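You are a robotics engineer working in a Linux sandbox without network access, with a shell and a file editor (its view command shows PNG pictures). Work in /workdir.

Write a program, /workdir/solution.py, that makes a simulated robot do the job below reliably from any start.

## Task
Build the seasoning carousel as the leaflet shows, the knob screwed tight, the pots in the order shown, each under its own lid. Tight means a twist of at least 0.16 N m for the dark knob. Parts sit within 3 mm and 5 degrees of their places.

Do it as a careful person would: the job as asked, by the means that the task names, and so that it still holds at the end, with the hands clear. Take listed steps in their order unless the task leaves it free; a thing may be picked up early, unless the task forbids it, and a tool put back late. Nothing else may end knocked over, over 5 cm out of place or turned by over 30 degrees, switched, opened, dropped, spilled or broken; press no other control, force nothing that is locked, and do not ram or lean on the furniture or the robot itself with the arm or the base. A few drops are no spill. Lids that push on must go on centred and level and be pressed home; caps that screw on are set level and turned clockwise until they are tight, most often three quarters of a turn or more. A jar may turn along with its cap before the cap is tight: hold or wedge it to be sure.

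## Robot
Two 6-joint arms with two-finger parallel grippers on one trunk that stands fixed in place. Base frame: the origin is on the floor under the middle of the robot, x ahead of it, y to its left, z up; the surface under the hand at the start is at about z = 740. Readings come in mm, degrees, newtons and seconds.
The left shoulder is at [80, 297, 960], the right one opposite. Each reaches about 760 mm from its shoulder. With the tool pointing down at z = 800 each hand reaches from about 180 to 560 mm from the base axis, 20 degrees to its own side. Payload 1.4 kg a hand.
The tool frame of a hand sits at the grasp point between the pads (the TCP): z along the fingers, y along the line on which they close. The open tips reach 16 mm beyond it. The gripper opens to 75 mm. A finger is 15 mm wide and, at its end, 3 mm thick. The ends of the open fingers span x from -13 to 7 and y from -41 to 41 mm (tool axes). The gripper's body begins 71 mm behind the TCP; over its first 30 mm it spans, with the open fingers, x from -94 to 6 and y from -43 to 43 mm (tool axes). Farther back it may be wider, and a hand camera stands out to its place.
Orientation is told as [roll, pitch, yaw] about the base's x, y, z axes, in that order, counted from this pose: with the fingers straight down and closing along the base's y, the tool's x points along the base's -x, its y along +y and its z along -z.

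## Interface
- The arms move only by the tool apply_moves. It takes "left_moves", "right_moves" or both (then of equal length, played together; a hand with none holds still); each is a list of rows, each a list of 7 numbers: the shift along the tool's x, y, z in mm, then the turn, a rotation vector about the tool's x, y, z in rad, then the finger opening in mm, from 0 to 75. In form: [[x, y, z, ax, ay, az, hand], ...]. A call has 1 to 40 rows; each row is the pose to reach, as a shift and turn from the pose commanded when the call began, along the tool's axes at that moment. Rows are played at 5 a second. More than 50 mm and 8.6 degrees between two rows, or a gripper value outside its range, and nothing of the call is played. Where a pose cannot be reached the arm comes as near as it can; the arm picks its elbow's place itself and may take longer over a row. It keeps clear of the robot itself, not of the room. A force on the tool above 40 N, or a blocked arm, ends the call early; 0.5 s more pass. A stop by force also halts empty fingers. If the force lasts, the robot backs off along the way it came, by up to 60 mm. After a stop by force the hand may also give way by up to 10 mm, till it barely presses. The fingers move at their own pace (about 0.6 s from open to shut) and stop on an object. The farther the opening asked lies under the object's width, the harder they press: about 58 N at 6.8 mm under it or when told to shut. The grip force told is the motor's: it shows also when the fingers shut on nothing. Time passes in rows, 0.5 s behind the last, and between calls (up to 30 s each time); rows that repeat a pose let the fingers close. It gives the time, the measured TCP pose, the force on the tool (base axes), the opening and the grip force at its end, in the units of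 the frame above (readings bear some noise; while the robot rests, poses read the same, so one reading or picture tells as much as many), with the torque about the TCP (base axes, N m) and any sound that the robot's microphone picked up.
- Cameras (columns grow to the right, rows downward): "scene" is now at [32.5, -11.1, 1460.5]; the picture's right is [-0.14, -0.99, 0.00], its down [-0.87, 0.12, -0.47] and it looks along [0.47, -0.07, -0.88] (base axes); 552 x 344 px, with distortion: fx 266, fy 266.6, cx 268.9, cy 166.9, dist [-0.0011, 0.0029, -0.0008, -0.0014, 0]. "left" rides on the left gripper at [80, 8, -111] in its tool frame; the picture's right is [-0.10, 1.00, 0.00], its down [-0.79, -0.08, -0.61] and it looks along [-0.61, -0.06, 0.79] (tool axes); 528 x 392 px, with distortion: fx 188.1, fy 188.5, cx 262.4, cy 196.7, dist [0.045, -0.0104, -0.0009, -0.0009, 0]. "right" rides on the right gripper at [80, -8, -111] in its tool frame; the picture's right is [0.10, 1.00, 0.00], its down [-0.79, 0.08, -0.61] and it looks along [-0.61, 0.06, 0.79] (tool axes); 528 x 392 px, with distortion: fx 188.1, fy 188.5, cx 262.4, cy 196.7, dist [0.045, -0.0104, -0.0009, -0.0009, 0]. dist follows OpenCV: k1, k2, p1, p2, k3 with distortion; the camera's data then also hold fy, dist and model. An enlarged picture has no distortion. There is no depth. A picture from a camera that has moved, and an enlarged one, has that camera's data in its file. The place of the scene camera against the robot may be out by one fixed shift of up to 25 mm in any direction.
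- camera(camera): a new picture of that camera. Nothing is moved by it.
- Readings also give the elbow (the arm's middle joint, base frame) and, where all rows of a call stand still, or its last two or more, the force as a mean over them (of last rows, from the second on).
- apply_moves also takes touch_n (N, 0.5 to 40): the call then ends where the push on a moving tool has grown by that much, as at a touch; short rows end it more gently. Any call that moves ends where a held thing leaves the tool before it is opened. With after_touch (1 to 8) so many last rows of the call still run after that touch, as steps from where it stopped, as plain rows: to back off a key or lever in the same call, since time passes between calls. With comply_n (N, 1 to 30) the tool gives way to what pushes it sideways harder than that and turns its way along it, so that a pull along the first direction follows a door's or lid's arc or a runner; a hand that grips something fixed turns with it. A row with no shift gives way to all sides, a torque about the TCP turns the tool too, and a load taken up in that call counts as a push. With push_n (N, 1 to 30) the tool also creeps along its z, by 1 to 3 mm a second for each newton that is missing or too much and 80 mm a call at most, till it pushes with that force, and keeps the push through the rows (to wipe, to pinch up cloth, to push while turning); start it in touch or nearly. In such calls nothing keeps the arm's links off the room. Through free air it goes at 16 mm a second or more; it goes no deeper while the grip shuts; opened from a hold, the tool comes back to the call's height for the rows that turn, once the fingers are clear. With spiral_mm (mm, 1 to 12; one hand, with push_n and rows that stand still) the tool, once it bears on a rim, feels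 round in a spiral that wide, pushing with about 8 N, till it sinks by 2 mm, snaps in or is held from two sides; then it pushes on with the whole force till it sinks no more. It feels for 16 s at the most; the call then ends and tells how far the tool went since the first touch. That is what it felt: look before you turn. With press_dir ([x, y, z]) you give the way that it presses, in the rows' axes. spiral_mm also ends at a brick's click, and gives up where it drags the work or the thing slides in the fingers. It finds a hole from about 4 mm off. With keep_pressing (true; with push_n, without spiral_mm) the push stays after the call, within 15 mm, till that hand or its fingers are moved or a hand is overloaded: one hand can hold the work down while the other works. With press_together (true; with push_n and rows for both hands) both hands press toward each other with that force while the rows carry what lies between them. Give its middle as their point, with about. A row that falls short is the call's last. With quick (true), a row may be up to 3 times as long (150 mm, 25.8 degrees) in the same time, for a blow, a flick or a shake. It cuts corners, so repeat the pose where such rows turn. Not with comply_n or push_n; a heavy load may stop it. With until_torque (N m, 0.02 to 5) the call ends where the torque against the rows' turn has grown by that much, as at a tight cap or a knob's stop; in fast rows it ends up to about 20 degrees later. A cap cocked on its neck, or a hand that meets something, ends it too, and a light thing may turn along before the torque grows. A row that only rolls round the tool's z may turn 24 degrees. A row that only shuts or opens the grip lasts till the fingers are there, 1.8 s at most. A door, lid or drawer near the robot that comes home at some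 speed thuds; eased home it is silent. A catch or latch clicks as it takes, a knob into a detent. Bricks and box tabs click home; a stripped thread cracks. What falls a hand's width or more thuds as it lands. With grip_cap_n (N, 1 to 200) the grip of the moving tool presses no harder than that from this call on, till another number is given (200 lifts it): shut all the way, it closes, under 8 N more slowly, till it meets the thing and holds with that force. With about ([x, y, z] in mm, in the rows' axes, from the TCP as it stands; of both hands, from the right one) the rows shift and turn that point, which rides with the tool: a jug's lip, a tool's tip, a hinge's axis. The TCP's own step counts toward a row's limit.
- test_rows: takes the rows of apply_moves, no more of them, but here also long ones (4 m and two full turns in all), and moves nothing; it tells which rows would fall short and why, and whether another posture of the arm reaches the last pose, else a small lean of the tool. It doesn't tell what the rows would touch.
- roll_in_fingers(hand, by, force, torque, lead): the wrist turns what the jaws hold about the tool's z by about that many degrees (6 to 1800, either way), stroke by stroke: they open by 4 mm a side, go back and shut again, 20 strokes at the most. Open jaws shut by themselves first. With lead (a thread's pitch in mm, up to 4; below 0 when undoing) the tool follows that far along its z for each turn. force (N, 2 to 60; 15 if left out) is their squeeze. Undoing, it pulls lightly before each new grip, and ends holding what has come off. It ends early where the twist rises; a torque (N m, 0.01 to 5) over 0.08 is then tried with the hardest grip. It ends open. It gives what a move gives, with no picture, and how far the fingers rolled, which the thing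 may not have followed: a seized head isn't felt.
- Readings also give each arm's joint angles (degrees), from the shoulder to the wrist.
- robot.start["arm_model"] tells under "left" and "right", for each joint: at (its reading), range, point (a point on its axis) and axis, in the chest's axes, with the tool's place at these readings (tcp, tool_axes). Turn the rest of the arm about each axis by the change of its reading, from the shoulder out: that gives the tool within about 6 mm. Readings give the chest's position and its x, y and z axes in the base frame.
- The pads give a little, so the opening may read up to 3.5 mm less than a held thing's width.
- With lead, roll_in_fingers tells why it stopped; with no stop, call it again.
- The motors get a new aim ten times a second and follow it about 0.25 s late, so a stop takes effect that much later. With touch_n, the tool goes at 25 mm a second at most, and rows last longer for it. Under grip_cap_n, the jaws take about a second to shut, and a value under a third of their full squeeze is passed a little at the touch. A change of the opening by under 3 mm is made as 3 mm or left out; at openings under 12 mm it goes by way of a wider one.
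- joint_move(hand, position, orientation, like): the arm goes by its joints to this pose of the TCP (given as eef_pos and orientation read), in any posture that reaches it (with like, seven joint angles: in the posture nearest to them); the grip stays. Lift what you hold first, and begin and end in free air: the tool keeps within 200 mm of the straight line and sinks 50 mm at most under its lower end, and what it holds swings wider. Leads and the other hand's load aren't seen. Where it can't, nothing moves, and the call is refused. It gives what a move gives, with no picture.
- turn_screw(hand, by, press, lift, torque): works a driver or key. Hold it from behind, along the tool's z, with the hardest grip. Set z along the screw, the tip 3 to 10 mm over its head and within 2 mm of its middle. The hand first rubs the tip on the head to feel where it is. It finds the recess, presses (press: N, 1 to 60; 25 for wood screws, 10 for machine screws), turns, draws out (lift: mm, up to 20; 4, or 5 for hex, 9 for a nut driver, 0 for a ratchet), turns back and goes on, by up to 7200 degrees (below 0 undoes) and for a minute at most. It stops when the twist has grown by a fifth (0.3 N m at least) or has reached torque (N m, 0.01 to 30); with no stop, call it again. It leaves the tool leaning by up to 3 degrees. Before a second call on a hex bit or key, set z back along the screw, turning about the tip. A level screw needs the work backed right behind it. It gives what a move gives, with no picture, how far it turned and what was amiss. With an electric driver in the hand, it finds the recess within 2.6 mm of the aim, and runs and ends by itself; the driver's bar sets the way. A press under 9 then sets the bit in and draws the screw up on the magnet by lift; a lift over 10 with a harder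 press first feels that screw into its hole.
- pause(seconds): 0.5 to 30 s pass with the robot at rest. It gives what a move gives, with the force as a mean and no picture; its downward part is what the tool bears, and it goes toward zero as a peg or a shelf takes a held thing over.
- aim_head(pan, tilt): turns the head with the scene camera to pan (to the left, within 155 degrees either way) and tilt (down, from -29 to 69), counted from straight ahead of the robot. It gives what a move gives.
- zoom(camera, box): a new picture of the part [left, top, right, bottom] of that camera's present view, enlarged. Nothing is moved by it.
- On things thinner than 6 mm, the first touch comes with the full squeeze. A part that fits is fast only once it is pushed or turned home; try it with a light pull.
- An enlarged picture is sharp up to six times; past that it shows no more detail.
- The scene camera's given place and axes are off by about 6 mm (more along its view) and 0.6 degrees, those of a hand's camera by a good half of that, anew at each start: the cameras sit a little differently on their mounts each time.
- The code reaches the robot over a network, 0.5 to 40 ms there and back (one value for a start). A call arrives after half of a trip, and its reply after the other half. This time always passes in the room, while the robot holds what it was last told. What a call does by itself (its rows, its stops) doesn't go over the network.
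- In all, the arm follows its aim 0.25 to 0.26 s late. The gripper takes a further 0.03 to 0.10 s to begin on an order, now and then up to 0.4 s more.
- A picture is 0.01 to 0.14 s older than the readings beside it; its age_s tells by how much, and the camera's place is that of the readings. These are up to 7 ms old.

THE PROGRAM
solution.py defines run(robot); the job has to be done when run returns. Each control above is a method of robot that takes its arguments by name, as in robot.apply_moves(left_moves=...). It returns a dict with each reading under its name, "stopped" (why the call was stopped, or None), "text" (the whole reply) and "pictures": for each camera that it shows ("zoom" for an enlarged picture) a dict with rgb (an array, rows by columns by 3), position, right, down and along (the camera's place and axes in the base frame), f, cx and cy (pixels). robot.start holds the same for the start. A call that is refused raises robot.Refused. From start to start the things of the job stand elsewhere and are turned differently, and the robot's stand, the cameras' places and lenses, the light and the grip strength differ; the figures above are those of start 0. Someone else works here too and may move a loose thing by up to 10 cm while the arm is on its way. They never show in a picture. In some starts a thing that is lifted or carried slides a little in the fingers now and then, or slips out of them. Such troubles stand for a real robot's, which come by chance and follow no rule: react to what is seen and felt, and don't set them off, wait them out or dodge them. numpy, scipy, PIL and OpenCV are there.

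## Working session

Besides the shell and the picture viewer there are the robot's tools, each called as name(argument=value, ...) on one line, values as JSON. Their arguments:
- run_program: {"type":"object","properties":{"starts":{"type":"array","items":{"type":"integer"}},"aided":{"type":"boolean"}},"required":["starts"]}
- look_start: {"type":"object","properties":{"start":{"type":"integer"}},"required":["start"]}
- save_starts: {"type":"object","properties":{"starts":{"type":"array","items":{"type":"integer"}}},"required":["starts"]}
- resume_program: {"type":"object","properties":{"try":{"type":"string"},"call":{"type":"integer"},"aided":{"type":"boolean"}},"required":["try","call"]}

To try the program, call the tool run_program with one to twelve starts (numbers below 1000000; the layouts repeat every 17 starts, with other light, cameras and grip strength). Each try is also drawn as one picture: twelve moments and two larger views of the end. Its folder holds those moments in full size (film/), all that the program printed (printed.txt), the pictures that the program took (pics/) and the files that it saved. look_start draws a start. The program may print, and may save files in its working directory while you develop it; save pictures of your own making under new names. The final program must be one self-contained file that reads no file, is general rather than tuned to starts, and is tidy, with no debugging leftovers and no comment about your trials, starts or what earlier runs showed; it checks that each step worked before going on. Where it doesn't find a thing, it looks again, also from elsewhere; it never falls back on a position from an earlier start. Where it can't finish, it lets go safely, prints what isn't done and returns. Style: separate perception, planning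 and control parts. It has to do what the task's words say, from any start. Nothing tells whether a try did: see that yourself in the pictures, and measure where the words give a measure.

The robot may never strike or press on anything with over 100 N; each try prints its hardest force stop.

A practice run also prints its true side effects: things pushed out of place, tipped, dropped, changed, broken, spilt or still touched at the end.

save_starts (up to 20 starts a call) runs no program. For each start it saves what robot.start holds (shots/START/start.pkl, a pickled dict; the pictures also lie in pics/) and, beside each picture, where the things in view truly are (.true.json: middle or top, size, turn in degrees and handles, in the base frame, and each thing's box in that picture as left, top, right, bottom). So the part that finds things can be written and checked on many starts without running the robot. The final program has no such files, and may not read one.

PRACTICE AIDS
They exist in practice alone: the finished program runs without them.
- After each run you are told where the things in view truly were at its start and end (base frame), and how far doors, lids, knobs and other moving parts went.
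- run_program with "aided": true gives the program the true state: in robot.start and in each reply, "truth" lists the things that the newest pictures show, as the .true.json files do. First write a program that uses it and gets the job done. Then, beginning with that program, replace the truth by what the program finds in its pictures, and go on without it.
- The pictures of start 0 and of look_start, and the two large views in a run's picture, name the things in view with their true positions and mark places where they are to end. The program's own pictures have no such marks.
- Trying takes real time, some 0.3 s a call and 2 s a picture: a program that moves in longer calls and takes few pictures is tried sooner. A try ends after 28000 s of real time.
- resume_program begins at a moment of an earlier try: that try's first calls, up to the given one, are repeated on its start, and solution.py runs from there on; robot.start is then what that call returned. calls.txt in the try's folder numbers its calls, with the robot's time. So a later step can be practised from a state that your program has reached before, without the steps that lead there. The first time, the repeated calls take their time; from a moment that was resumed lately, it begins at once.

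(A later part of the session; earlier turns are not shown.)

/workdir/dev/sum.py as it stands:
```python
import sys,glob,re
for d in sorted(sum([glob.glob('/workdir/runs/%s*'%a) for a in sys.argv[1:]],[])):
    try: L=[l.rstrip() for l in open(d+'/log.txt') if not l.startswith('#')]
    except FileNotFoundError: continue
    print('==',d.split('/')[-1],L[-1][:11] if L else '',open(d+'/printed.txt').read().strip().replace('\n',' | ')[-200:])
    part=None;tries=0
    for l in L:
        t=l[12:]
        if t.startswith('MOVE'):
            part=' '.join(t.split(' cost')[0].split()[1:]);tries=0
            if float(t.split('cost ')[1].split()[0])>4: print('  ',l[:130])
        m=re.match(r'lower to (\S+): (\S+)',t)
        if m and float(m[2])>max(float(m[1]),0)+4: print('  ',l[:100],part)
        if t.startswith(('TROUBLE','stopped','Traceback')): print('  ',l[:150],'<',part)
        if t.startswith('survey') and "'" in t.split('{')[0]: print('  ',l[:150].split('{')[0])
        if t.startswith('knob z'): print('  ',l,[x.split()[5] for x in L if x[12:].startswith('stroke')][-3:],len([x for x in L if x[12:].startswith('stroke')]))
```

```bash
cd /workdir && python dev/sum.py 020
```

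```text
== 020_start34  779 1185.3 Gave up: the red lid isn't to be seen. Not done: red lid, green lid, yellow lid, blue lid. | calls 779 pics 272 cpu 193
    460  765.9 knob z 0.4 2 ['0.12', '0.52', '0.48'] 20
    597  945.9 lower to -2.0: 8.2 [-1.01 -0.37] [8.5, 3.6, 2.0] red lid right
    623  976.6 lower to -2.0: 8.1 [-8.32 -4.15] [7.8, 4.9, 1.9] red lid right
    655 1019.2 stopped stopped in row 23 (right hand): the arm was blocked; the commanded pose is now the measured one time_s: 1019.2 < green lid left
    656 1020.2 TROUBLE the right arm was stopped (stopped in row 23 (right hand): the arm was blocked; the commanded pose is now the measured one) < green lid left
    669 1023.4 survey, lost ['red lid'] missing ['red lid']
    699 1060.8 survey, lost ['red lid'] missing ['red lid']
    711 1090.3 stopped stopped in row 10 (right hand): the arm was blocked; the commanded pose is now the measured one time_s: 1090.3 < green lid left
    712 1091.3 TROUBLE the right arm was stopped (stopped in row 10 (right hand): the arm was blocked; the commanded pose is now the measured one) < green lid left
    723 1095.2 survey, lost ['red lid'] missing ['red lid']
    751 1139.6 survey, lost ['red lid'] missing ['red lid']
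    779 1185.3 survey, lost ['red lid'] missing ['red lid']
    779 1185.3 TROUBLE the red lid isn't to be seen < green lid left
== 020_start35 1489 2050.5 Gave up: the green lid isn't to be seen. Not done: green lid, red lid, blue lid, yellow lid. | calls 1489 pics 469 cpu 303
     14    5.1 survey, missing ['ball 8'] 
     71  114.6 survey, lost ['ball 8'] missing []
    503  825.9 stopped stopped in row 16 (left hand): the held thing left the tool; the commanded pose is now the measured one time_s: 825.9 < knob left
    504  826.6 TROUBLE the left arm was stopped (stopped in row 16 (left hand): the held thing left the tool; the commanded pose is now the measured one) < knob left
    535  877.5 knob z -0.5 2 ['0.03', '0.38', '0.40'] 24
    690 1072.3 lower to -2.0: 8.1 [-5.02 -3.81] [7.2, 4.9, 3.3] green lid right
    716 1102.8 lower to -2.0: 7.8 [-10.22  -6.6 ] [6.7, 4.1, 3.3] green lid right
    742 1133.5 lower to -2.0: 7.8 [-10.74  -8.35] [6.7, 4.5, 3.6] green lid right
    768 1164.8 lower to -2.0: 8.6 [-16.95  -9.27] [9.6, 7.2, 5.5] green lid right
    768 1164.8 TROUBLE the green lid doesn't go in < green lid right
    824 1231.8 lower to -2.0: 8.3 [-16.54  -9.  ] [-2.7, -2.2, 0.3] green lid right
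    850 1263.4 lower to -2.0: 9.8 [-20.27  -9.85] [9.6, 6.4, 2.3] green lid right
    876 1295.0 lower to -2.0: 8.6 [-18.94  -9.54] [2.5, 0.6, 3.5] green lid right
    902 1325.9 lower to -2.0: 8.3 [-13.54 -13.61] [6.1, 3.6, 4.6] green lid right
    902 1325.9 TROUBLE the green lid doesn't go in < green lid right
    960 1394.8 lower to -2.0: 9.7 [-7.99 -3.59] [7.1, 5.6, 1.9] green lid right
    986 1426.3 lower to -2.0: 9.2 [-7.31 -6.42] [6.8, 3.8, 1.8] green lid right
   1012 1458.2 lower to -2.0: 8.9 [-8.   -5.27] [6.6, 4.3, 4.5] green lid right
   1038 1488.5 lower to -2.0: 8.4 [-9.39 -6.54] [7.1, 4.6, 4.0] green lid right
   1038 1488.5 TROUBLE the green lid doesn't go in < green lid right
   1098 1560.2 lower to -2.0: 8.9 [-8.94 -4.03] [7.3, 3.7, 1.1] green lid right
   1124 1591.7 lower to -2.0: 9.7 [-21.56 -10.55] [5.8, 3.7, 2.4] green lid right
   1150 1623.2 lower to -2.0: 9.1 [-18.5  -10.01] [6.8, 3.2, 3.3] green lid right
   1176 1653.6 lower to -2.0: 9.2 [-16.89 -10.73] [7.3, 5.0, 4.4] green lid right
   1176 1653.6 TROUBLE the green lid doesn't go in < green lid right
   1236 1727.6 lower to -2.0: 9.1 [-9.31 -4.66] [7.6, 4.4, 0.7] green lid right
   1262 1759.3 lower to -2.0: 8.4 [-12.35  -5.81] [7.2, 4.0, 1.9] green lid right
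   1288 1790.6 lower to -2.0: 7.9 [-7.   -7.11] [6.4, 4.7, 2.0] green lid right
   1314 1822.7 lower to -2.0: 7.6 [-5.22 -4.53] [6.0, 4.1, 2.4] green lid right
   1314 1822.7 TROUBLE the green lid doesn't go in < green lid right
   1369 1889.7 lower to -2.0: 8.9 [-19.92 -10.71] [6.7, 4.1, 0.9] green lid right
   1400 1931.5 TROUBLE the green lid isn't home < green lid right
   1422 1957.3 TROUBLE the fingers missed the green lid < green lid left
   1433 1962.9 survey, lost ['green lid'] missing ['green lid']
   1461 2006.3 survey, lost ['green lid'] missing ['green lid']
   1489 2050.5 survey, lost ['green lid'] missing ['green lid']
   1489 2050.5 TROUBLE the green lid isn't to be seen < green lid left
== 020_start36  225  286.0  2, ball 3, ball 4, ball 5, ball 6, ball 7, ball 8, platter, knob, green pot, red pot, blue pot, yellow pot, green lid, red lid, blue lid, yellow lid, tightening the knob. | calls 226 pics 169 cpu 100
     51  101.1 lower to 12.0: 20.0 [-0.02  0.5 ] [-0.1, -0.3, 2.9] bush right
     69  119.2 TROUBLE the left camera doesn't show what it should < cage left
     82  133.2 TROUBLE the left camera doesn't show what it should < cage left
     95  146.9 TROUBLE the left camera doesn't show what it should < cage left
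    108  159.9 TROUBLE the left camera doesn't show what it should < cage left
    121  174.0 TROUBLE the left camera doesn't show what it should < cage left
    134  188.1 TROUBLE the left camera doesn't show what it should < cage left
    147  202.4 TROUBLE the left camera doesn't show what it should < cage left
    160  216.1 TROUBLE the left camera doesn't show what it should < cage left
    173  229.6 TROUBLE the left camera doesn't show what it should < cage left
    186  243.7 TROUBLE the left camera doesn't show what it should < cage left
    199  258.1 TROUBLE the left camera doesn't show what it should < cage left
    212  272.2 TROUBLE the left camera doesn't show what it should < cage left
    225  286.0 TROUBLE the left camera doesn't show what it should < cage left
== 020_start37  936 1378.9 Gave up: the right camera doesn't show what it should. Not done: green lid, red lid, blue lid, yellow lid. | calls 940 pics 347 cpu 246
    265  398.2 TROUBLE the left camera doesn't show what it should < ball 8 left
    276  403.8 survey, lost ['platter'] missing []
    328  488.9 TROUBLE the right camera doesn't show what it should < platter right
    539  880.2 knob z 0.2 2 ['0.09', '0.64', '0.36'] 19
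    658 1021.9 TROUBLE the right camera doesn't show what it should < green lid right
    674 1035.3 survey, lost ['green lid'] missing []
    686 1057.9 TROUBLE the right camera doesn't show what it should < green lid right
    702 1071.5 survey, lost ['green lid'] missing []
    713 1092.7 TROUBLE the right camera doesn't show what it should < green lid right
    729 1106.3 survey, lost ['green lid'] missing []
    739 1126.6 TROUBLE the right camera doesn't show what it should < green lid right
    755 1140.1 survey, lost ['green lid'] missing []
    767 1162.0 TROUBLE the right camera doesn't show what it should < green lid right
    783 1174.7 survey, lost ['green lid'] missing []
    796 1198.8 TROUBLE the right camera doesn't show what it should < green lid right
    812 1212.2 survey, lost ['green lid'] missing []
    823 1232.2 TROUBLE the right camera doesn't show what it should < green lid right
    839 1246.8 survey, lost ['green lid'] missing []
    850 1267.8 TROUBLE the right camera doesn't show what it should < green lid right
    866 1281.4 survey, lost ['green lid'] missing []
    878 1303.6 TROUBLE the right camera doesn't show what it should < green lid right
    894 1316.5 survey, lost ['green lid'] missing []
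    907 1340.5 TROUBLE the right camera doesn't show what it should < green lid right
    923 1353.8 survey, lost ['green lid'] missing []
    934 1373.4 TROUBLE the right camera doesn't show what it should < green lid right
== 020_start38 1053 1496.1 Gave up: the left camera doesn't show what it should. Not done: green lid, red lid, blue lid, yellow lid. | calls 1054 pics 382 cpu 234
    349  481.8 lower to 4.0: 10.1 [-0.94  0.79] [9.6, -5.4, 8.1] knob left
    368  502.1 lower to 4.0: 9.0 [-2.34  1.01] [6.1, -3.7, 6.9] knob left
    374  508.5 lower to 4.0: 8.6 [ 2.03 -1.34] [6.3, -3.4, 6.8] knob left
    385  521.1 lower to -2.0: 9.1 [ 0.93 -1.98] [7.8, -4.7, 2.4] knob left
    385  521.1 TROUBLE the knob doesn't go in < knob left
    419  560.7 lower to -2.0: 5.1 [-0.95  0.64] [-1.8, 0.7, 6.6] knob left
    446  591.0 lower to -2.0: 5.3 [-0.39  0.66] [9.6, -5.4, 7.6] knob left
    576  903.3 knob z 0.4 2 ['0.14', '0.43', '0.70'] 18
    721 1088.3 TROUBLE the left camera doesn't show what it should < green lid left
    737 1100.7 survey, lost ['green lid'] missing []
    749 1121.6 TROUBLE the left camera doesn't show what it should < green lid left
    765 1134.7 survey, lost ['green lid'] missing []
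    776 1155.3 TROUBLE the left camera doesn't show what it should < green lid left
    792 1168.6 survey, lost ['green lid'] missing []
    802 1187.2 TROUBLE the left camera doesn't show what it should < green lid left
    818 1200.2 survey, lost ['green lid'] missing []
    831 1224.4 TROUBLE the left camera doesn't show what it should < green lid left
    847 1237.4 survey, lost ['green lid'] missing []
    860 1261.5 TROUBLE the left camera doesn't show what it should < green lid left
    890 1298.0 TROUBLE the left camera doesn't show what it should < green lid left
    906 1311.4 survey, lost ['green lid'] missing []
    919 1334.5 TROUBLE the left camera doesn't show what it should < green lid left
    950 1370.1 TROUBLE the left camera doesn't show what it should < green lid left
    985 1412.4 TROUBLE the left camera doesn't show what it should < green lid left
   1017 1451.3 TROUBLE the left camera doesn't show what it should < green lid left
   1045 1484.2 TROUBLE the left camera doesn't show what it should < green lid left
== 020_start39  942 1387.4 Gave up: the right camera doesn't show what it should. Not done: red lid, blue lid, yellow lid. | calls 946 pics 362 cpu 254
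    221  331.6 TROUBLE the green pot isn't where it was < ball 8 left
    232  336.5 survey, lost ['green pot'] missing []
    310  449.4 TROUBLE the right camera doesn't show what it should < platter right
    379  527.5 lower to -2.0: 5.1 [ 1.03 -0.28] [5.0, -3.3, 5.8] knob left
    391  540.7 lower to -2.0: 5.9 [ 1.97 -1.49] [6.0, -3.9, 6.4] knob left
    535  864.5 knob z 0.2 2 ['0.12', '0.40', '0.52'] 19
    670 1036.4 TROUBLE the right camera doesn't show what it should < red lid right
    686 1050.2 survey, lost ['red lid'] missing []
    696 1071.6 TROUBLE the right camera doesn't show what it should < red lid right
    712 1085.2 survey, lost ['red lid'] missing []
    722 1106.3 TROUBLE the right camera doesn't show what it should < red lid right
    738 1119.8 survey, lost ['red lid'] missing []
    747 1138.5 TROUBLE the right camera doesn't show what it should < red lid right
    763 1151.2 survey, lost ['red lid'] missing []
    772 1170.2 TROUBLE the right camera doesn't show what it should < red lid right
    788 1183.6 survey, lost ['red lid'] missing []
    799 1204.5 TROUBLE the right camera doesn't show what it should < red lid right
    827 1239.2 TROUBLE the right camera doesn't show what it should < red lid right
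    843 1252.5 survey, lost ['red lid'] missing []
    856 1277.7 TROUBLE the right camera doesn't show what it should < red lid right
    872 1290.9 survey, lost ['red lid'] missing []
    882 1311.6 TROUBLE the right camera doesn't show what it should < red lid right
    913 1347.8 TROUBLE the right camera doesn't show what it should < red lid right
    929 1359.9 survey, lost ['red lid'] missing []
    940 1381.9 TROUBLE the right camera doesn't show what it should < red lid right
```

```bash
cd /workdir && ls && wc -l src/*.py && ls runs | tail -20
```

```text
build.py
dev
pics
plot.py
reach.py
runs
sheet.py
shots
solution.py
src
src_v1
start0
   364 src/a_geometry.py
   237 src/b_fit.py
   296 src/c_find.py
   140 src/d_model.py
   243 src/e_plan.py
   262 src/f_control.py
   461 src/g_job.py
  2003 total
012_start31
012_start32
012_start33
013_start17
013_start18
014_start17
015_start17
015_start18
015_start21
015_start23
016_start17
017_start17
018_start17
019_start17
020_start34
020_start35
020_start36
020_start37
020_start38
020_start39
```

```bash
cd /workdir && cat src/g_job.py
```

```text
class Eyes:
    """Keeps what is known of the room, and of the hands' true places, up to date with the cameras."""

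    LOOKOUTS = (((400, 150, 930), -24, 10), ((430, 400, 900), -15, 25), ((520, 0, 900), -8, 30))
    SEARCH = (((330, 120, 900), -20, 0), ((380, 420, 900), 10, 10), ((600, 400, 900), 5, 35), ((620, 170, 900), -35, 35))
    HEAD_AIMS = ((0, 55), (6, 52), (-6, 57))
    FINGER_BOX = [176, 140, 352, 270]
    HEAD_SPREAD = np.array([13, 13, 18, 0.012, 0.012, 0.012])

    def __init__(self, robot, arms, world):
        self.robot, self.arms, self.world = robot, arms, world
        self.head = self.order = None

    def first_survey(self):
        """Finds the things and reads the leaflet; if the base or the leaflet doesn't show, turns the head and tries again."""
        for pan, tilt in self.HEAD_AIMS:
            for body in self.world.all:
                self.world.forget(body)
            self.head = Head(self.robot, pan, tilt)
            view = self.head.panorama()
            self.world.find_missing(view, self.HEAD_SPREAD, 30.0)
            self.order = read_leaflet(view)
            note("survey, missing", [body.name for body in self.world.missing], self.order)  # dbg
            show(view, self.world.things, "survey")  # dbg
            dump(DEV.job, None, [view], {})  # dbg
            if self.order and self.world.base.local is not None:
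                return
        raise Trouble("the base or the leaflet isn't to be seen")

    def survey(self, seated):
        """Parks the arms, checks the loose things and some seated ones, and looks for what is missing."""
        world = self.world
        for arm in self.arms:
            arm.park(world.things)
        view = self.head.panorama()
        dump(DEV.job, None, [view], {})  # dbg
        world.verify(view, self.HEAD_SPREAD / 100, seated)
        lost = [body.name for body in world.missing]  # dbg
        world.find_missing(view, self.HEAD_SPREAD / 100)
        note("survey, lost", lost, "missing", [body.name for body in world.missing])  # dbg
        show(view, world.things, "survey")  # dbg

    def _visit(self, arm, lookout):
        (x, y, z), azimuth, lean = lookout
        goal = pose((x, y * arm.side, z), leaning(azimuth * arm.side * DEG, lean * DEG))
        arm.travel(route(arm, goal, self.world.things, 30, 40))

    def calibrate(self, arm):
        """Learns where a hand and its camera truly are, from a few looks over the table."""
        mounted = False
        for lookout in self.LOOKOUTS:
            self._visit(arm, lookout)
            mounted = mounted or calibrate_mount(arm.view(self.FINGER_BOX), arm.tool, arm.opening)
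            self.look(arm, {})
        arm.park(self.world.things)

    def search(self, wanted):
        """Looks for missing parts from elsewhere, with the hands' cameras."""
        for arm in self.arms:
            for lookout in self.SEARCH:
                if any(part.local is not None for part in wanted):
                    break
                self._visit(arm, lookout)
                fit = self.look(arm, {})
                if fit:
                    self.world.find_missing(fit.views[0], np.zeros(6))
            arm.park(self.world.things)

    def look(self, arm, loose, from_head=None):
        """Sets a hand's pose and those of some loose things right by the hand's camera; gives the fit, if it is good."""
        views, things = [arm.view()], self.world.things
        arm.cover(views[0], 2)
        if from_head is not None:
            views.append(self.head.close_up(from_head.position, from_head.shape.radius + 25))
            arm.cover(views[1], 5)
            loose = {**loose, self.head.camera: self.HEAD_SPREAD / 200}
        spread = arm.model.spread(arm.joints)
        doubt = np.sqrt(np.diag(spread)[3:].max())
        dump(DEV.job, arm, views, loose)  # dbg
        before = {body: body.pose for body in [arm.tool, *loose]}  # dbg
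        if doubt > 0.7 * DEG:
            fixed = [body for body in things if body is not arm.held]
            arm.tool.local = search_turn(views[0], fixed, min(3 * doubt, 10 * DEG)) @ arm.tool.local
        for body in loose:
            if body.kind == "platter" and body.parent is self.world.base:
                search_spin(views[0], body, things)
        fit = Fit(views, things, {arm.tool: spread, **loose}, reaches=(12, 9, 6, 4, 3, 2, 2))
        note("look %.2f %d" % (fit.agreement(), sum(fit.support.values())), *["| %s %.2f %s" % (body.name, fit.agreement(body), twist_between(before[body], body.pose) / np.r_[1, 1, 1, DEG, DEG, DEG]) for body in before if body is not self.head.camera and body.kind != "base"])  # dbg
        for view in views:  # dbg
            show(view, things, "look")  # dbg
        moved = [None] + [body for body in self.world.loose if body in fit.samples]
        if max(fit.agreement(*(other for other in fit.samples if other is not body)) for body in moved) < 0.55:
            fit.undo()
            arm.tool.local = arm.model.tool(arm.joints)
            return None
        arm.model.learn(arm.joints, arm.tool.pose, fit.spread(arm.tool))
        return fit


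def contact_point(part):
    """Where the pads hold a part, in its own frame."""
    return UP * (HANDLING[part.kind].tip + PAD)


def grip_spread(part, scale):
    """The covariance of a held part's pose: it can slide and swing between the pads."""
    lever = np.block([[np.eye(3), np.cross(np.eye(3), contact_point(part))], [np.zeros((3, 3)), np.eye(3)]])
    own = lever @ np.kron(np.eye(2), part.local[:3, :3].T)
    swing = 0.0 if part.shape.sphere else DEG
    spread = own @ np.diag(np.square([2, 0.4, 2, 0.6 * swing, 2.5 * swing, 0.6 * swing])) @ own.T
    spread[5, 5] += (2 * swing) ** 2
    return spread * scale ** 2


def support_spreads(seat):
    """The things under a seat, and how far they may be from where they are thought to be."""
    return {body: [0.3, 0.3, 0.2, 0.1 * DEG, 0.1 * DEG, 2 * DEG * (body.kind in ("cage", "platter"))]
            for body in seat.lineage()[1:]}


class Hands:
    """Takes parts up, sets them on their seats and screws the knob down, checking each by sight and touch."""

    TIGHT = 0.23  # N m beyond the joints' friction
    SCREW_GRIP = 36.0  # N; the pads slip on the knob at about 0.35 N m

    def __init__(self, arms, world, eyes):
        self.arms, self.world, self.eyes = arms, world, eyes
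        self.doubted = set()

    def approach(self, arm, goal):
        for other in self.arms:
            if other is not arm:
                other.park(self.world.things)
        arm.travel(route(arm, goal, self.world.things))

    def check_place(self, arm, part):
        """Looks at a loose part under the hand, and makes sure that neither it nor a thing near it was moved."""
        fit = self.eyes.look(arm, {part: resting_spread(part.pose, 2.0)})
        if not fit:
            raise Trouble(f"the {arm.hand} camera doesn't show what it should")
        for body in self.world.loose:
            least = (0.35 if body is part else 0.2) - 0.2 * (body in self.doubted)
            near = np.linalg.norm(body.position - part.position) < body.shape.radius + 150
            if near and (body is part or fit.samples.get(body, 0) > 12) and fit.agreement(body) < least:
                self.doubted.add(body)
                raise Trouble(f"the {body.name} isn't where it was")

    def pick(self, move):
        arm, part, handling = move.arm, move.part, HANDLING[move.part.kind]

        def grasp(height):
            return shifted(grasp_poses(part.kind, part.position, move.pick), UP * height)
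        point = apply(inverse(grasp(0)), part.position + contact_point(part))
        over = part.shape.height - handling.tip
        arm.grip = handling.width + 2 * FINGER_ROOM
        self.approach(arm, grasp(over + 22))
        for height in (over + 6, over / 2):
            self.check_place(arm, part)
            arm.aim(grasp(height), point)
            arm.settle(grasp(height), point, 2.5)
        arm.aim(grasp(0), point)
        arm.settle(grasp(0), point, 1.5)
        note("grasp off", arm.offset(grasp(0), point))  # dbg
        arm.set_grip(handling.width - 9, grip_cap_n=200)
        note("width", arm.opening, arm.reply[arm.hand + "_finger_force"])  # dbg
        if abs(arm.opening + 1.5 - handling.width) > 3.5:
            arm.set_grip(handling.width + 2 * FINGER_ROOM)
            raise Trouble(f"the fingers missed the {part.name}")
        part.attach(arm.tool)
        middle, axis = apply(part.local, contact_point(part)), part.local[:3, 2]
        part.local = turned(shifted(part.local, (0, -middle[1], 0)), np.cross(axis, axis * (1, 0, 1)), middle * (1, 0, 1))
        arm.hold(part)
        self.doubted.clear()

    def align(self, move):
        """Brings a held part over its seat, looking and correcting on the way down."""
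        arm, part, seat, handling = move.arm, move.part, move.seat, HANDLING[move.part.kind]
        tolerance = handling.tolerance if seat.parent else 4.0

        def goal(height):
            return shifted(entering_pose(part, seat, move.put), UP * (entry_height(seat) + height))
        height = 24
        self.approach(arm, goal(height))
        for turn in range(6):
            if not arm.holds:
                raise Trouble(f"the {part.name} slipped out")
            loose = {part: grip_spread(part, 0.5 if turn else 1), **support_spreads(seat)}
            if not self.eyes.look(arm, loose, part if part.shape.radius > 30 and seat.parent else None):
                raise Trouble(f"the {arm.hand} camera doesn't show what it should")
            point = apply(part.local, UP * part.shape.sphere)
            offset = arm.offset(goal(height), point)
            note("align", height, offset, "tilt %.1f" % (tilt_of(part.pose) / DEG))  # dbg
            if height <= 6 and np.linalg.norm(offset[:2]) < tolerance + 0.15 * turn:
                break
            height = 13 if height > 13 and np.linalg.norm(offset[:2]) > 4 else 5
            arm.aim(goal(height), point)
            arm.settle(goal(height), point, tolerance, 2)
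            if height == 5 and tolerance > 1.2:
                break

    def lower(self, move):
        """Lets a held part straight down, in steps short enough to meet a rim gently; tells whether it went in."""
        arm, part, seat = move.arm, move.part, move.seat
        point = apply(part.local, UP * part.shape.sphere)
        if release_height(part.kind, seat):
            goal = shifted(placing_pose(part, seat, move.put), UP * release_height(part.kind, seat))
            arm.aim(goal, point)
            arm.settle(goal, point, 1.8)
            note("release at", arm.offset(goal, point))  # dbg
            return np.linalg.norm(arm.offset(goal, point)[:2]) < 4

        def height(tool):
            return apply(tool, point)[2] - part.shape.sphere - seat.position[2]
        level = placing_pose(part, seat, move.put) @ inverse(entering_pose(part, seat, move.put)) @ arm.tool.pose
        end = -2.0
        for stop in [*np.arange(entry_height(seat) - 7, end + 4, -18), end]:
            arm.slide(shifted(level, UP * (stop - height(level))), free=False)
            reached = height(arm.tool.pose)
            note("lower to %.1f: %.1f" % (stop, reached), (part.position - seat.position)[:2], arm.reply[arm.hand + "_force"])  # dbg
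            if reached > max(stop, 0) + 4:
                return not seat.parent or reached < entry_height(seat) - 8
        return True

    def release(self, arm, part):
        """Opens the fingers and lifts them off a part."""
        arm.set_grip(HANDLING[part.kind].width + 2 * FINGER_ROOM - 4, relax=True)
        arm.hold(None)
        if part.parent is arm.tool:
            part.attach(None)
        arm.slide(shifted(arm.tool.pose, UP * (part.shape.height - HANDLING[part.kind].tip + 15)), 100)

    def check_seat(self, move):
        """Looks whether a part sits on its seat; one that doesn't stays loose where it is."""
        arm, part, seat = move.arm, move.part, move.seat
        part.local = upright(seat.position, yaw_of(part.pose))
        if not seat.parent:
            self.eyes.look(arm, {part: resting_spread(part.pose, 2.5)})
            return
        part.attach(seat.parent)
        if part.shape.sphere:
            return
        fit = self.eyes.look(arm, {part: [2, 2, 3, 3 * DEG, 3 * DEG, 3 * DEG], **support_spreads(seat)}, part)
        offset = part.position - seat.position
        note("seated", part.name, offset, "tilt %.1f" % (tilt_of(part.pose) / DEG))  # dbg
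        if not fit or fit.agreement(part) < 0.4:
            raise Trouble(f"the {part.name} doesn't show on its seat")
        if np.linalg.norm(offset) > 3 or tilt_of(part.pose) > 5 * DEG:
            part.attach(None)
            raise Trouble(f"the {part.name} isn't home")
        part.local = seat.local @ upright((0, 0, 0), yaw_of(part.local))

    def put(self, move):
        for _ in range(4):
            self.align(move)
            if self.lower(move):
                break
        else:
            raise Trouble(f"the {move.part.name} doesn't go in")
        self.release(move.arm, move.part)
        self.check_seat(move)

    def tighten(self, arm, knob, sweep):
        """Screws the knob down stroke by stroke, with a grip that slips before the thread can strip."""
        width, loose = HANDLING["knob"].width, {knob: [0, 0, 1.2, 0, 0, 0]}

        def grasps():
            return grasp_poses("knob", knob.position, sweep)
        point = apply(inverse(grasps()[0]), knob.position + contact_point(knob))
        arm.grip = width + 14
        self.approach(arm, shifted(grasps()[0], UP * 35))
        idle, firm, grip = None, 0, self.SCREW_GRIP
        for stroke in range(int(10 * 360 / (5 * len(sweep) - 5)) + 10):
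            if stroke % 4 == 0:
                self.eyes.look(arm, loose)
            arm.settle(grasps()[0], point, 1.5)
            if idle is not None:
                arm.set_grip(width - 9, grip_cap_n=grip)
                if abs(arm.opening - width) > 3:
                    raise Trouble("the fingers missed the knob")
            arm.travel(grasps(), 200, free=idle is None)
            twist = arm.twist(knob.position)
            note("stroke", stroke, "twist %.2f" % twist, "z %.1f" % (knob.local[2, 3] - 66.8), arm.offset(grasps()[-1], point), arm.opening, arm.reply[arm.hand + "_finger_force"], "F", arm.reply[arm.hand + "_force"], "lead5 %.1f" % (arm.lead[5] / DEG), [line for line in arm.reply["text"].split("\n") if "sound" in line or "hear" in line])  # dbg
            if idle is None:
                idle = twist
            else:
                firm = firm + 1 if twist - idle > self.TIGHT else 0
                grip += 8 * (0.6 * self.TIGHT < twist - idle <= self.TIGHT)
                arm.set_grip(width + 14, relax=True)
            if firm == 2:
                break
            arm.travel(grasps()[::-1], 240)
        self.release(arm, knob)
        self.eyes.look(arm, loose, knob)
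        note("knob z %.1f" % (knob.local[2, 3] - 66.8), firm)  # dbg
        if firm < 2 or knob.local[2, 3] > SEAT_HEIGHTS["knob"] + 3:
            raise Trouble("the knob doesn't screw home")


# =====================================================================================
# The job
# =====================================================================================

class Job:
    """Works through the leaflet's steps, and takes up again those that didn't hold."""

    SETBACKS = 12

    def __init__(self, robot):
        self.robot, self.world = robot, World()
        self.arms = [Arm(robot, hand) for hand in HANDS]
        self.eyes = Eyes(robot, self.arms, self.world)
        self.hands = Hands(self.arms, self.world, self.eyes)
        self.move, self.unchecked, self.tight = None, [], False

    def steps(self):
        """The leaflet's steps, each as a list of groups of like parts; the far pots come first."""
        world, order = self.world, self.eyes.order or dict.fromkeys(HUES, 0.0)
        colours = sorted(order, key=lambda colour: -np.cos(order[colour]))
        return [[[world.bush]], [[world.cage]], [world.balls], [[world.platter]], [[world.knob]],
                [[world.pots[colour]] for colour in colours], [[world.lids[colour]] for colour in colours]]

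    def seats(self, part):
        """The free seats that a part may take."""
        world = self.world
        if part.kind == "ball":
            seats = [seat_on(world.cage, "ball", hole) for hole in HOLES]
            return [seat for seat in seats
                    if not any(ball.parent and np.allclose(ball.local[:2, 3], seat.local[:2, 3], atol=5) for ball in world.balls)]
        if part.kind == "pot":
            placed = [pot for pot in world.pots.values() if pot.parent is world.platter]
            turn = -yaw_of(world.platter.pose)
            if placed:
                turn = np.arctan2(placed[0].local[1, 3], placed[0].local[0, 3]) - self.eyes.order[placed[0].colour]
            direction = rotation(UP * (self.eyes.order[part.colour] + turn))[:2, 0]
            return [seat_on(world.platter, "pot", POCKETS[(POCKETS @ direction).argmax()])]
        return [seat_on(world.pots[part.colour] if part.kind == "lid" else world.base, part.kind)]

    def seek(self, parts):
        """Looks for missing parts with the hands and with the head in turn, till one of them shows."""
        for look_again in (lambda: self.eyes.search(parts), self.inspect) * 2:
            look_again()
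            if any(part.local is not None for part in parts):
                return
        raise DeadEnd(f"the {parts[0].name} isn't to be seen")

    def bring(self, parts):
        """Makes the next move that brings one of some like parts to its seat."""
        found = [part for part in parts if part.local is not None]
        if not found:
            self.seek(parts)
            return
        move = Planner(self.arms, self.world.things).next_move(found, self.seats(found[0]))
        if move is None:
            raise DeadEnd(f"the {found[0].name} is out of reach")
        note("MOVE", move.part.name, move.arm.hand, "cost %.1f" % move.cost, describe(move.pick), describe(move.put), move.part.position, "->", move.seat.position)  # dbg
        self.move = move
        self.hands.pick(move)
        self.unchecked.append(move.part)
        self.hands.put(move)

    def screw(self):
        plan = Planner(self.arms, self.world.things).stroke(self.world.knob)
        if plan is None:
            raise DeadEnd("the knob is out of reach")
        arm, sweep = plan
        note("SCREW", arm.hand, describe(sweep[0]), describe(sweep[-1]))  # dbg
        self.hands.tighten(arm, self.world.knob, sweep)
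        self.tight = True

    def inspect(self):
        """Surveys the table, with the parts that were set down since the last time and the tops of the pots."""
        world = self.world
        tops = [world.lids[colour] if world.lids[colour].parent else world.pots[colour] for colour in HUES]
        self.eyes.survey({*self.unchecked, *tops})
        self.unchecked = []

    def advance(self):
        """Does the next thing that is still to do; tells whether there was one."""
        for step in self.steps():
            for group in step:
                parts = [part for part in group if part.parent is None]
                if parts:
                    self.bring(parts)
                    return True
            if any(part in self.unchecked for group in step for part in group):
                self.inspect()
                return True
            if step[0][0] is self.world.knob and not self.tight:
                self.screw()
                return True
        return False

    def free_hands(self):
        """Sets down what a hand still holds; a part that has left the hand over its seat is looked for there."""
        for arm in self.arms:
            part, move = arm.held, self.move
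            if part and arm.holds:
                with contextlib.suppress(Trouble):
                    self.hands.put(Planner(self.arms, self.world.things).set_aside(move))
            if arm.held:
                over_seat = np.linalg.norm((part.position - move.seat.position)[:2]) < 12
                self.hands.release(arm, part)
                if over_seat:
                    with contextlib.suppress(Trouble):
                        self.hands.check_seat(move)
                else:
                    self.world.forget(part)
            if arm.grip < arm.opening - 3:
                arm.set_grip(arm.opening + 12, relax=True)

    def prepare(self):
        for arm in self.arms:
            arm.set_command(arm.park_pose)
            arm.parked = True
        self.eyes.first_survey()
        for arm in self.arms[::-1]:
            self.eyes.calibrate(arm)

    def build(self):
        """Goes on till all is done; after too many setbacks, raises the last of them."""
        setbacks, upset = 0, False
        while True:
            try:
                if upset:
                    self.free_hands()
                    self.inspect()
                    upset = False
                checkpoint(self)  # dbg
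                if not self.advance():
                    return
            except (Trouble, self.robot.Refused) as trouble:
                note("TROUBLE", trouble)  # dbg
                setbacks, upset = setbacks + 1, True
                if setbacks > self.SETBACKS or isinstance(trouble, DeadEnd):
                    raise

    def withdraw(self):
        with contextlib.suppress(Trouble, self.robot.Refused):
            self.free_hands()
        for arm in self.arms:
            with contextlib.suppress(Trouble, self.robot.Refused):
                arm.park(self.world.things)

    def undone(self):
        parts = [part.name for step in self.steps() for group in step for part in group if part.parent is None]
        return parts + ["tightening the knob"] * (not self.tight)


def run(robot):
    job = Job(robot)
    DEV.job = job  # dbg
    try:
        job.prepare()
        job.build()
        print("The carousel is built.")
    except (Trouble, robot.Refused) as trouble:
        job.withdraw()
        print(f"Gave up: {trouble}. Not done: {', '.join(job.undone())}.")
```

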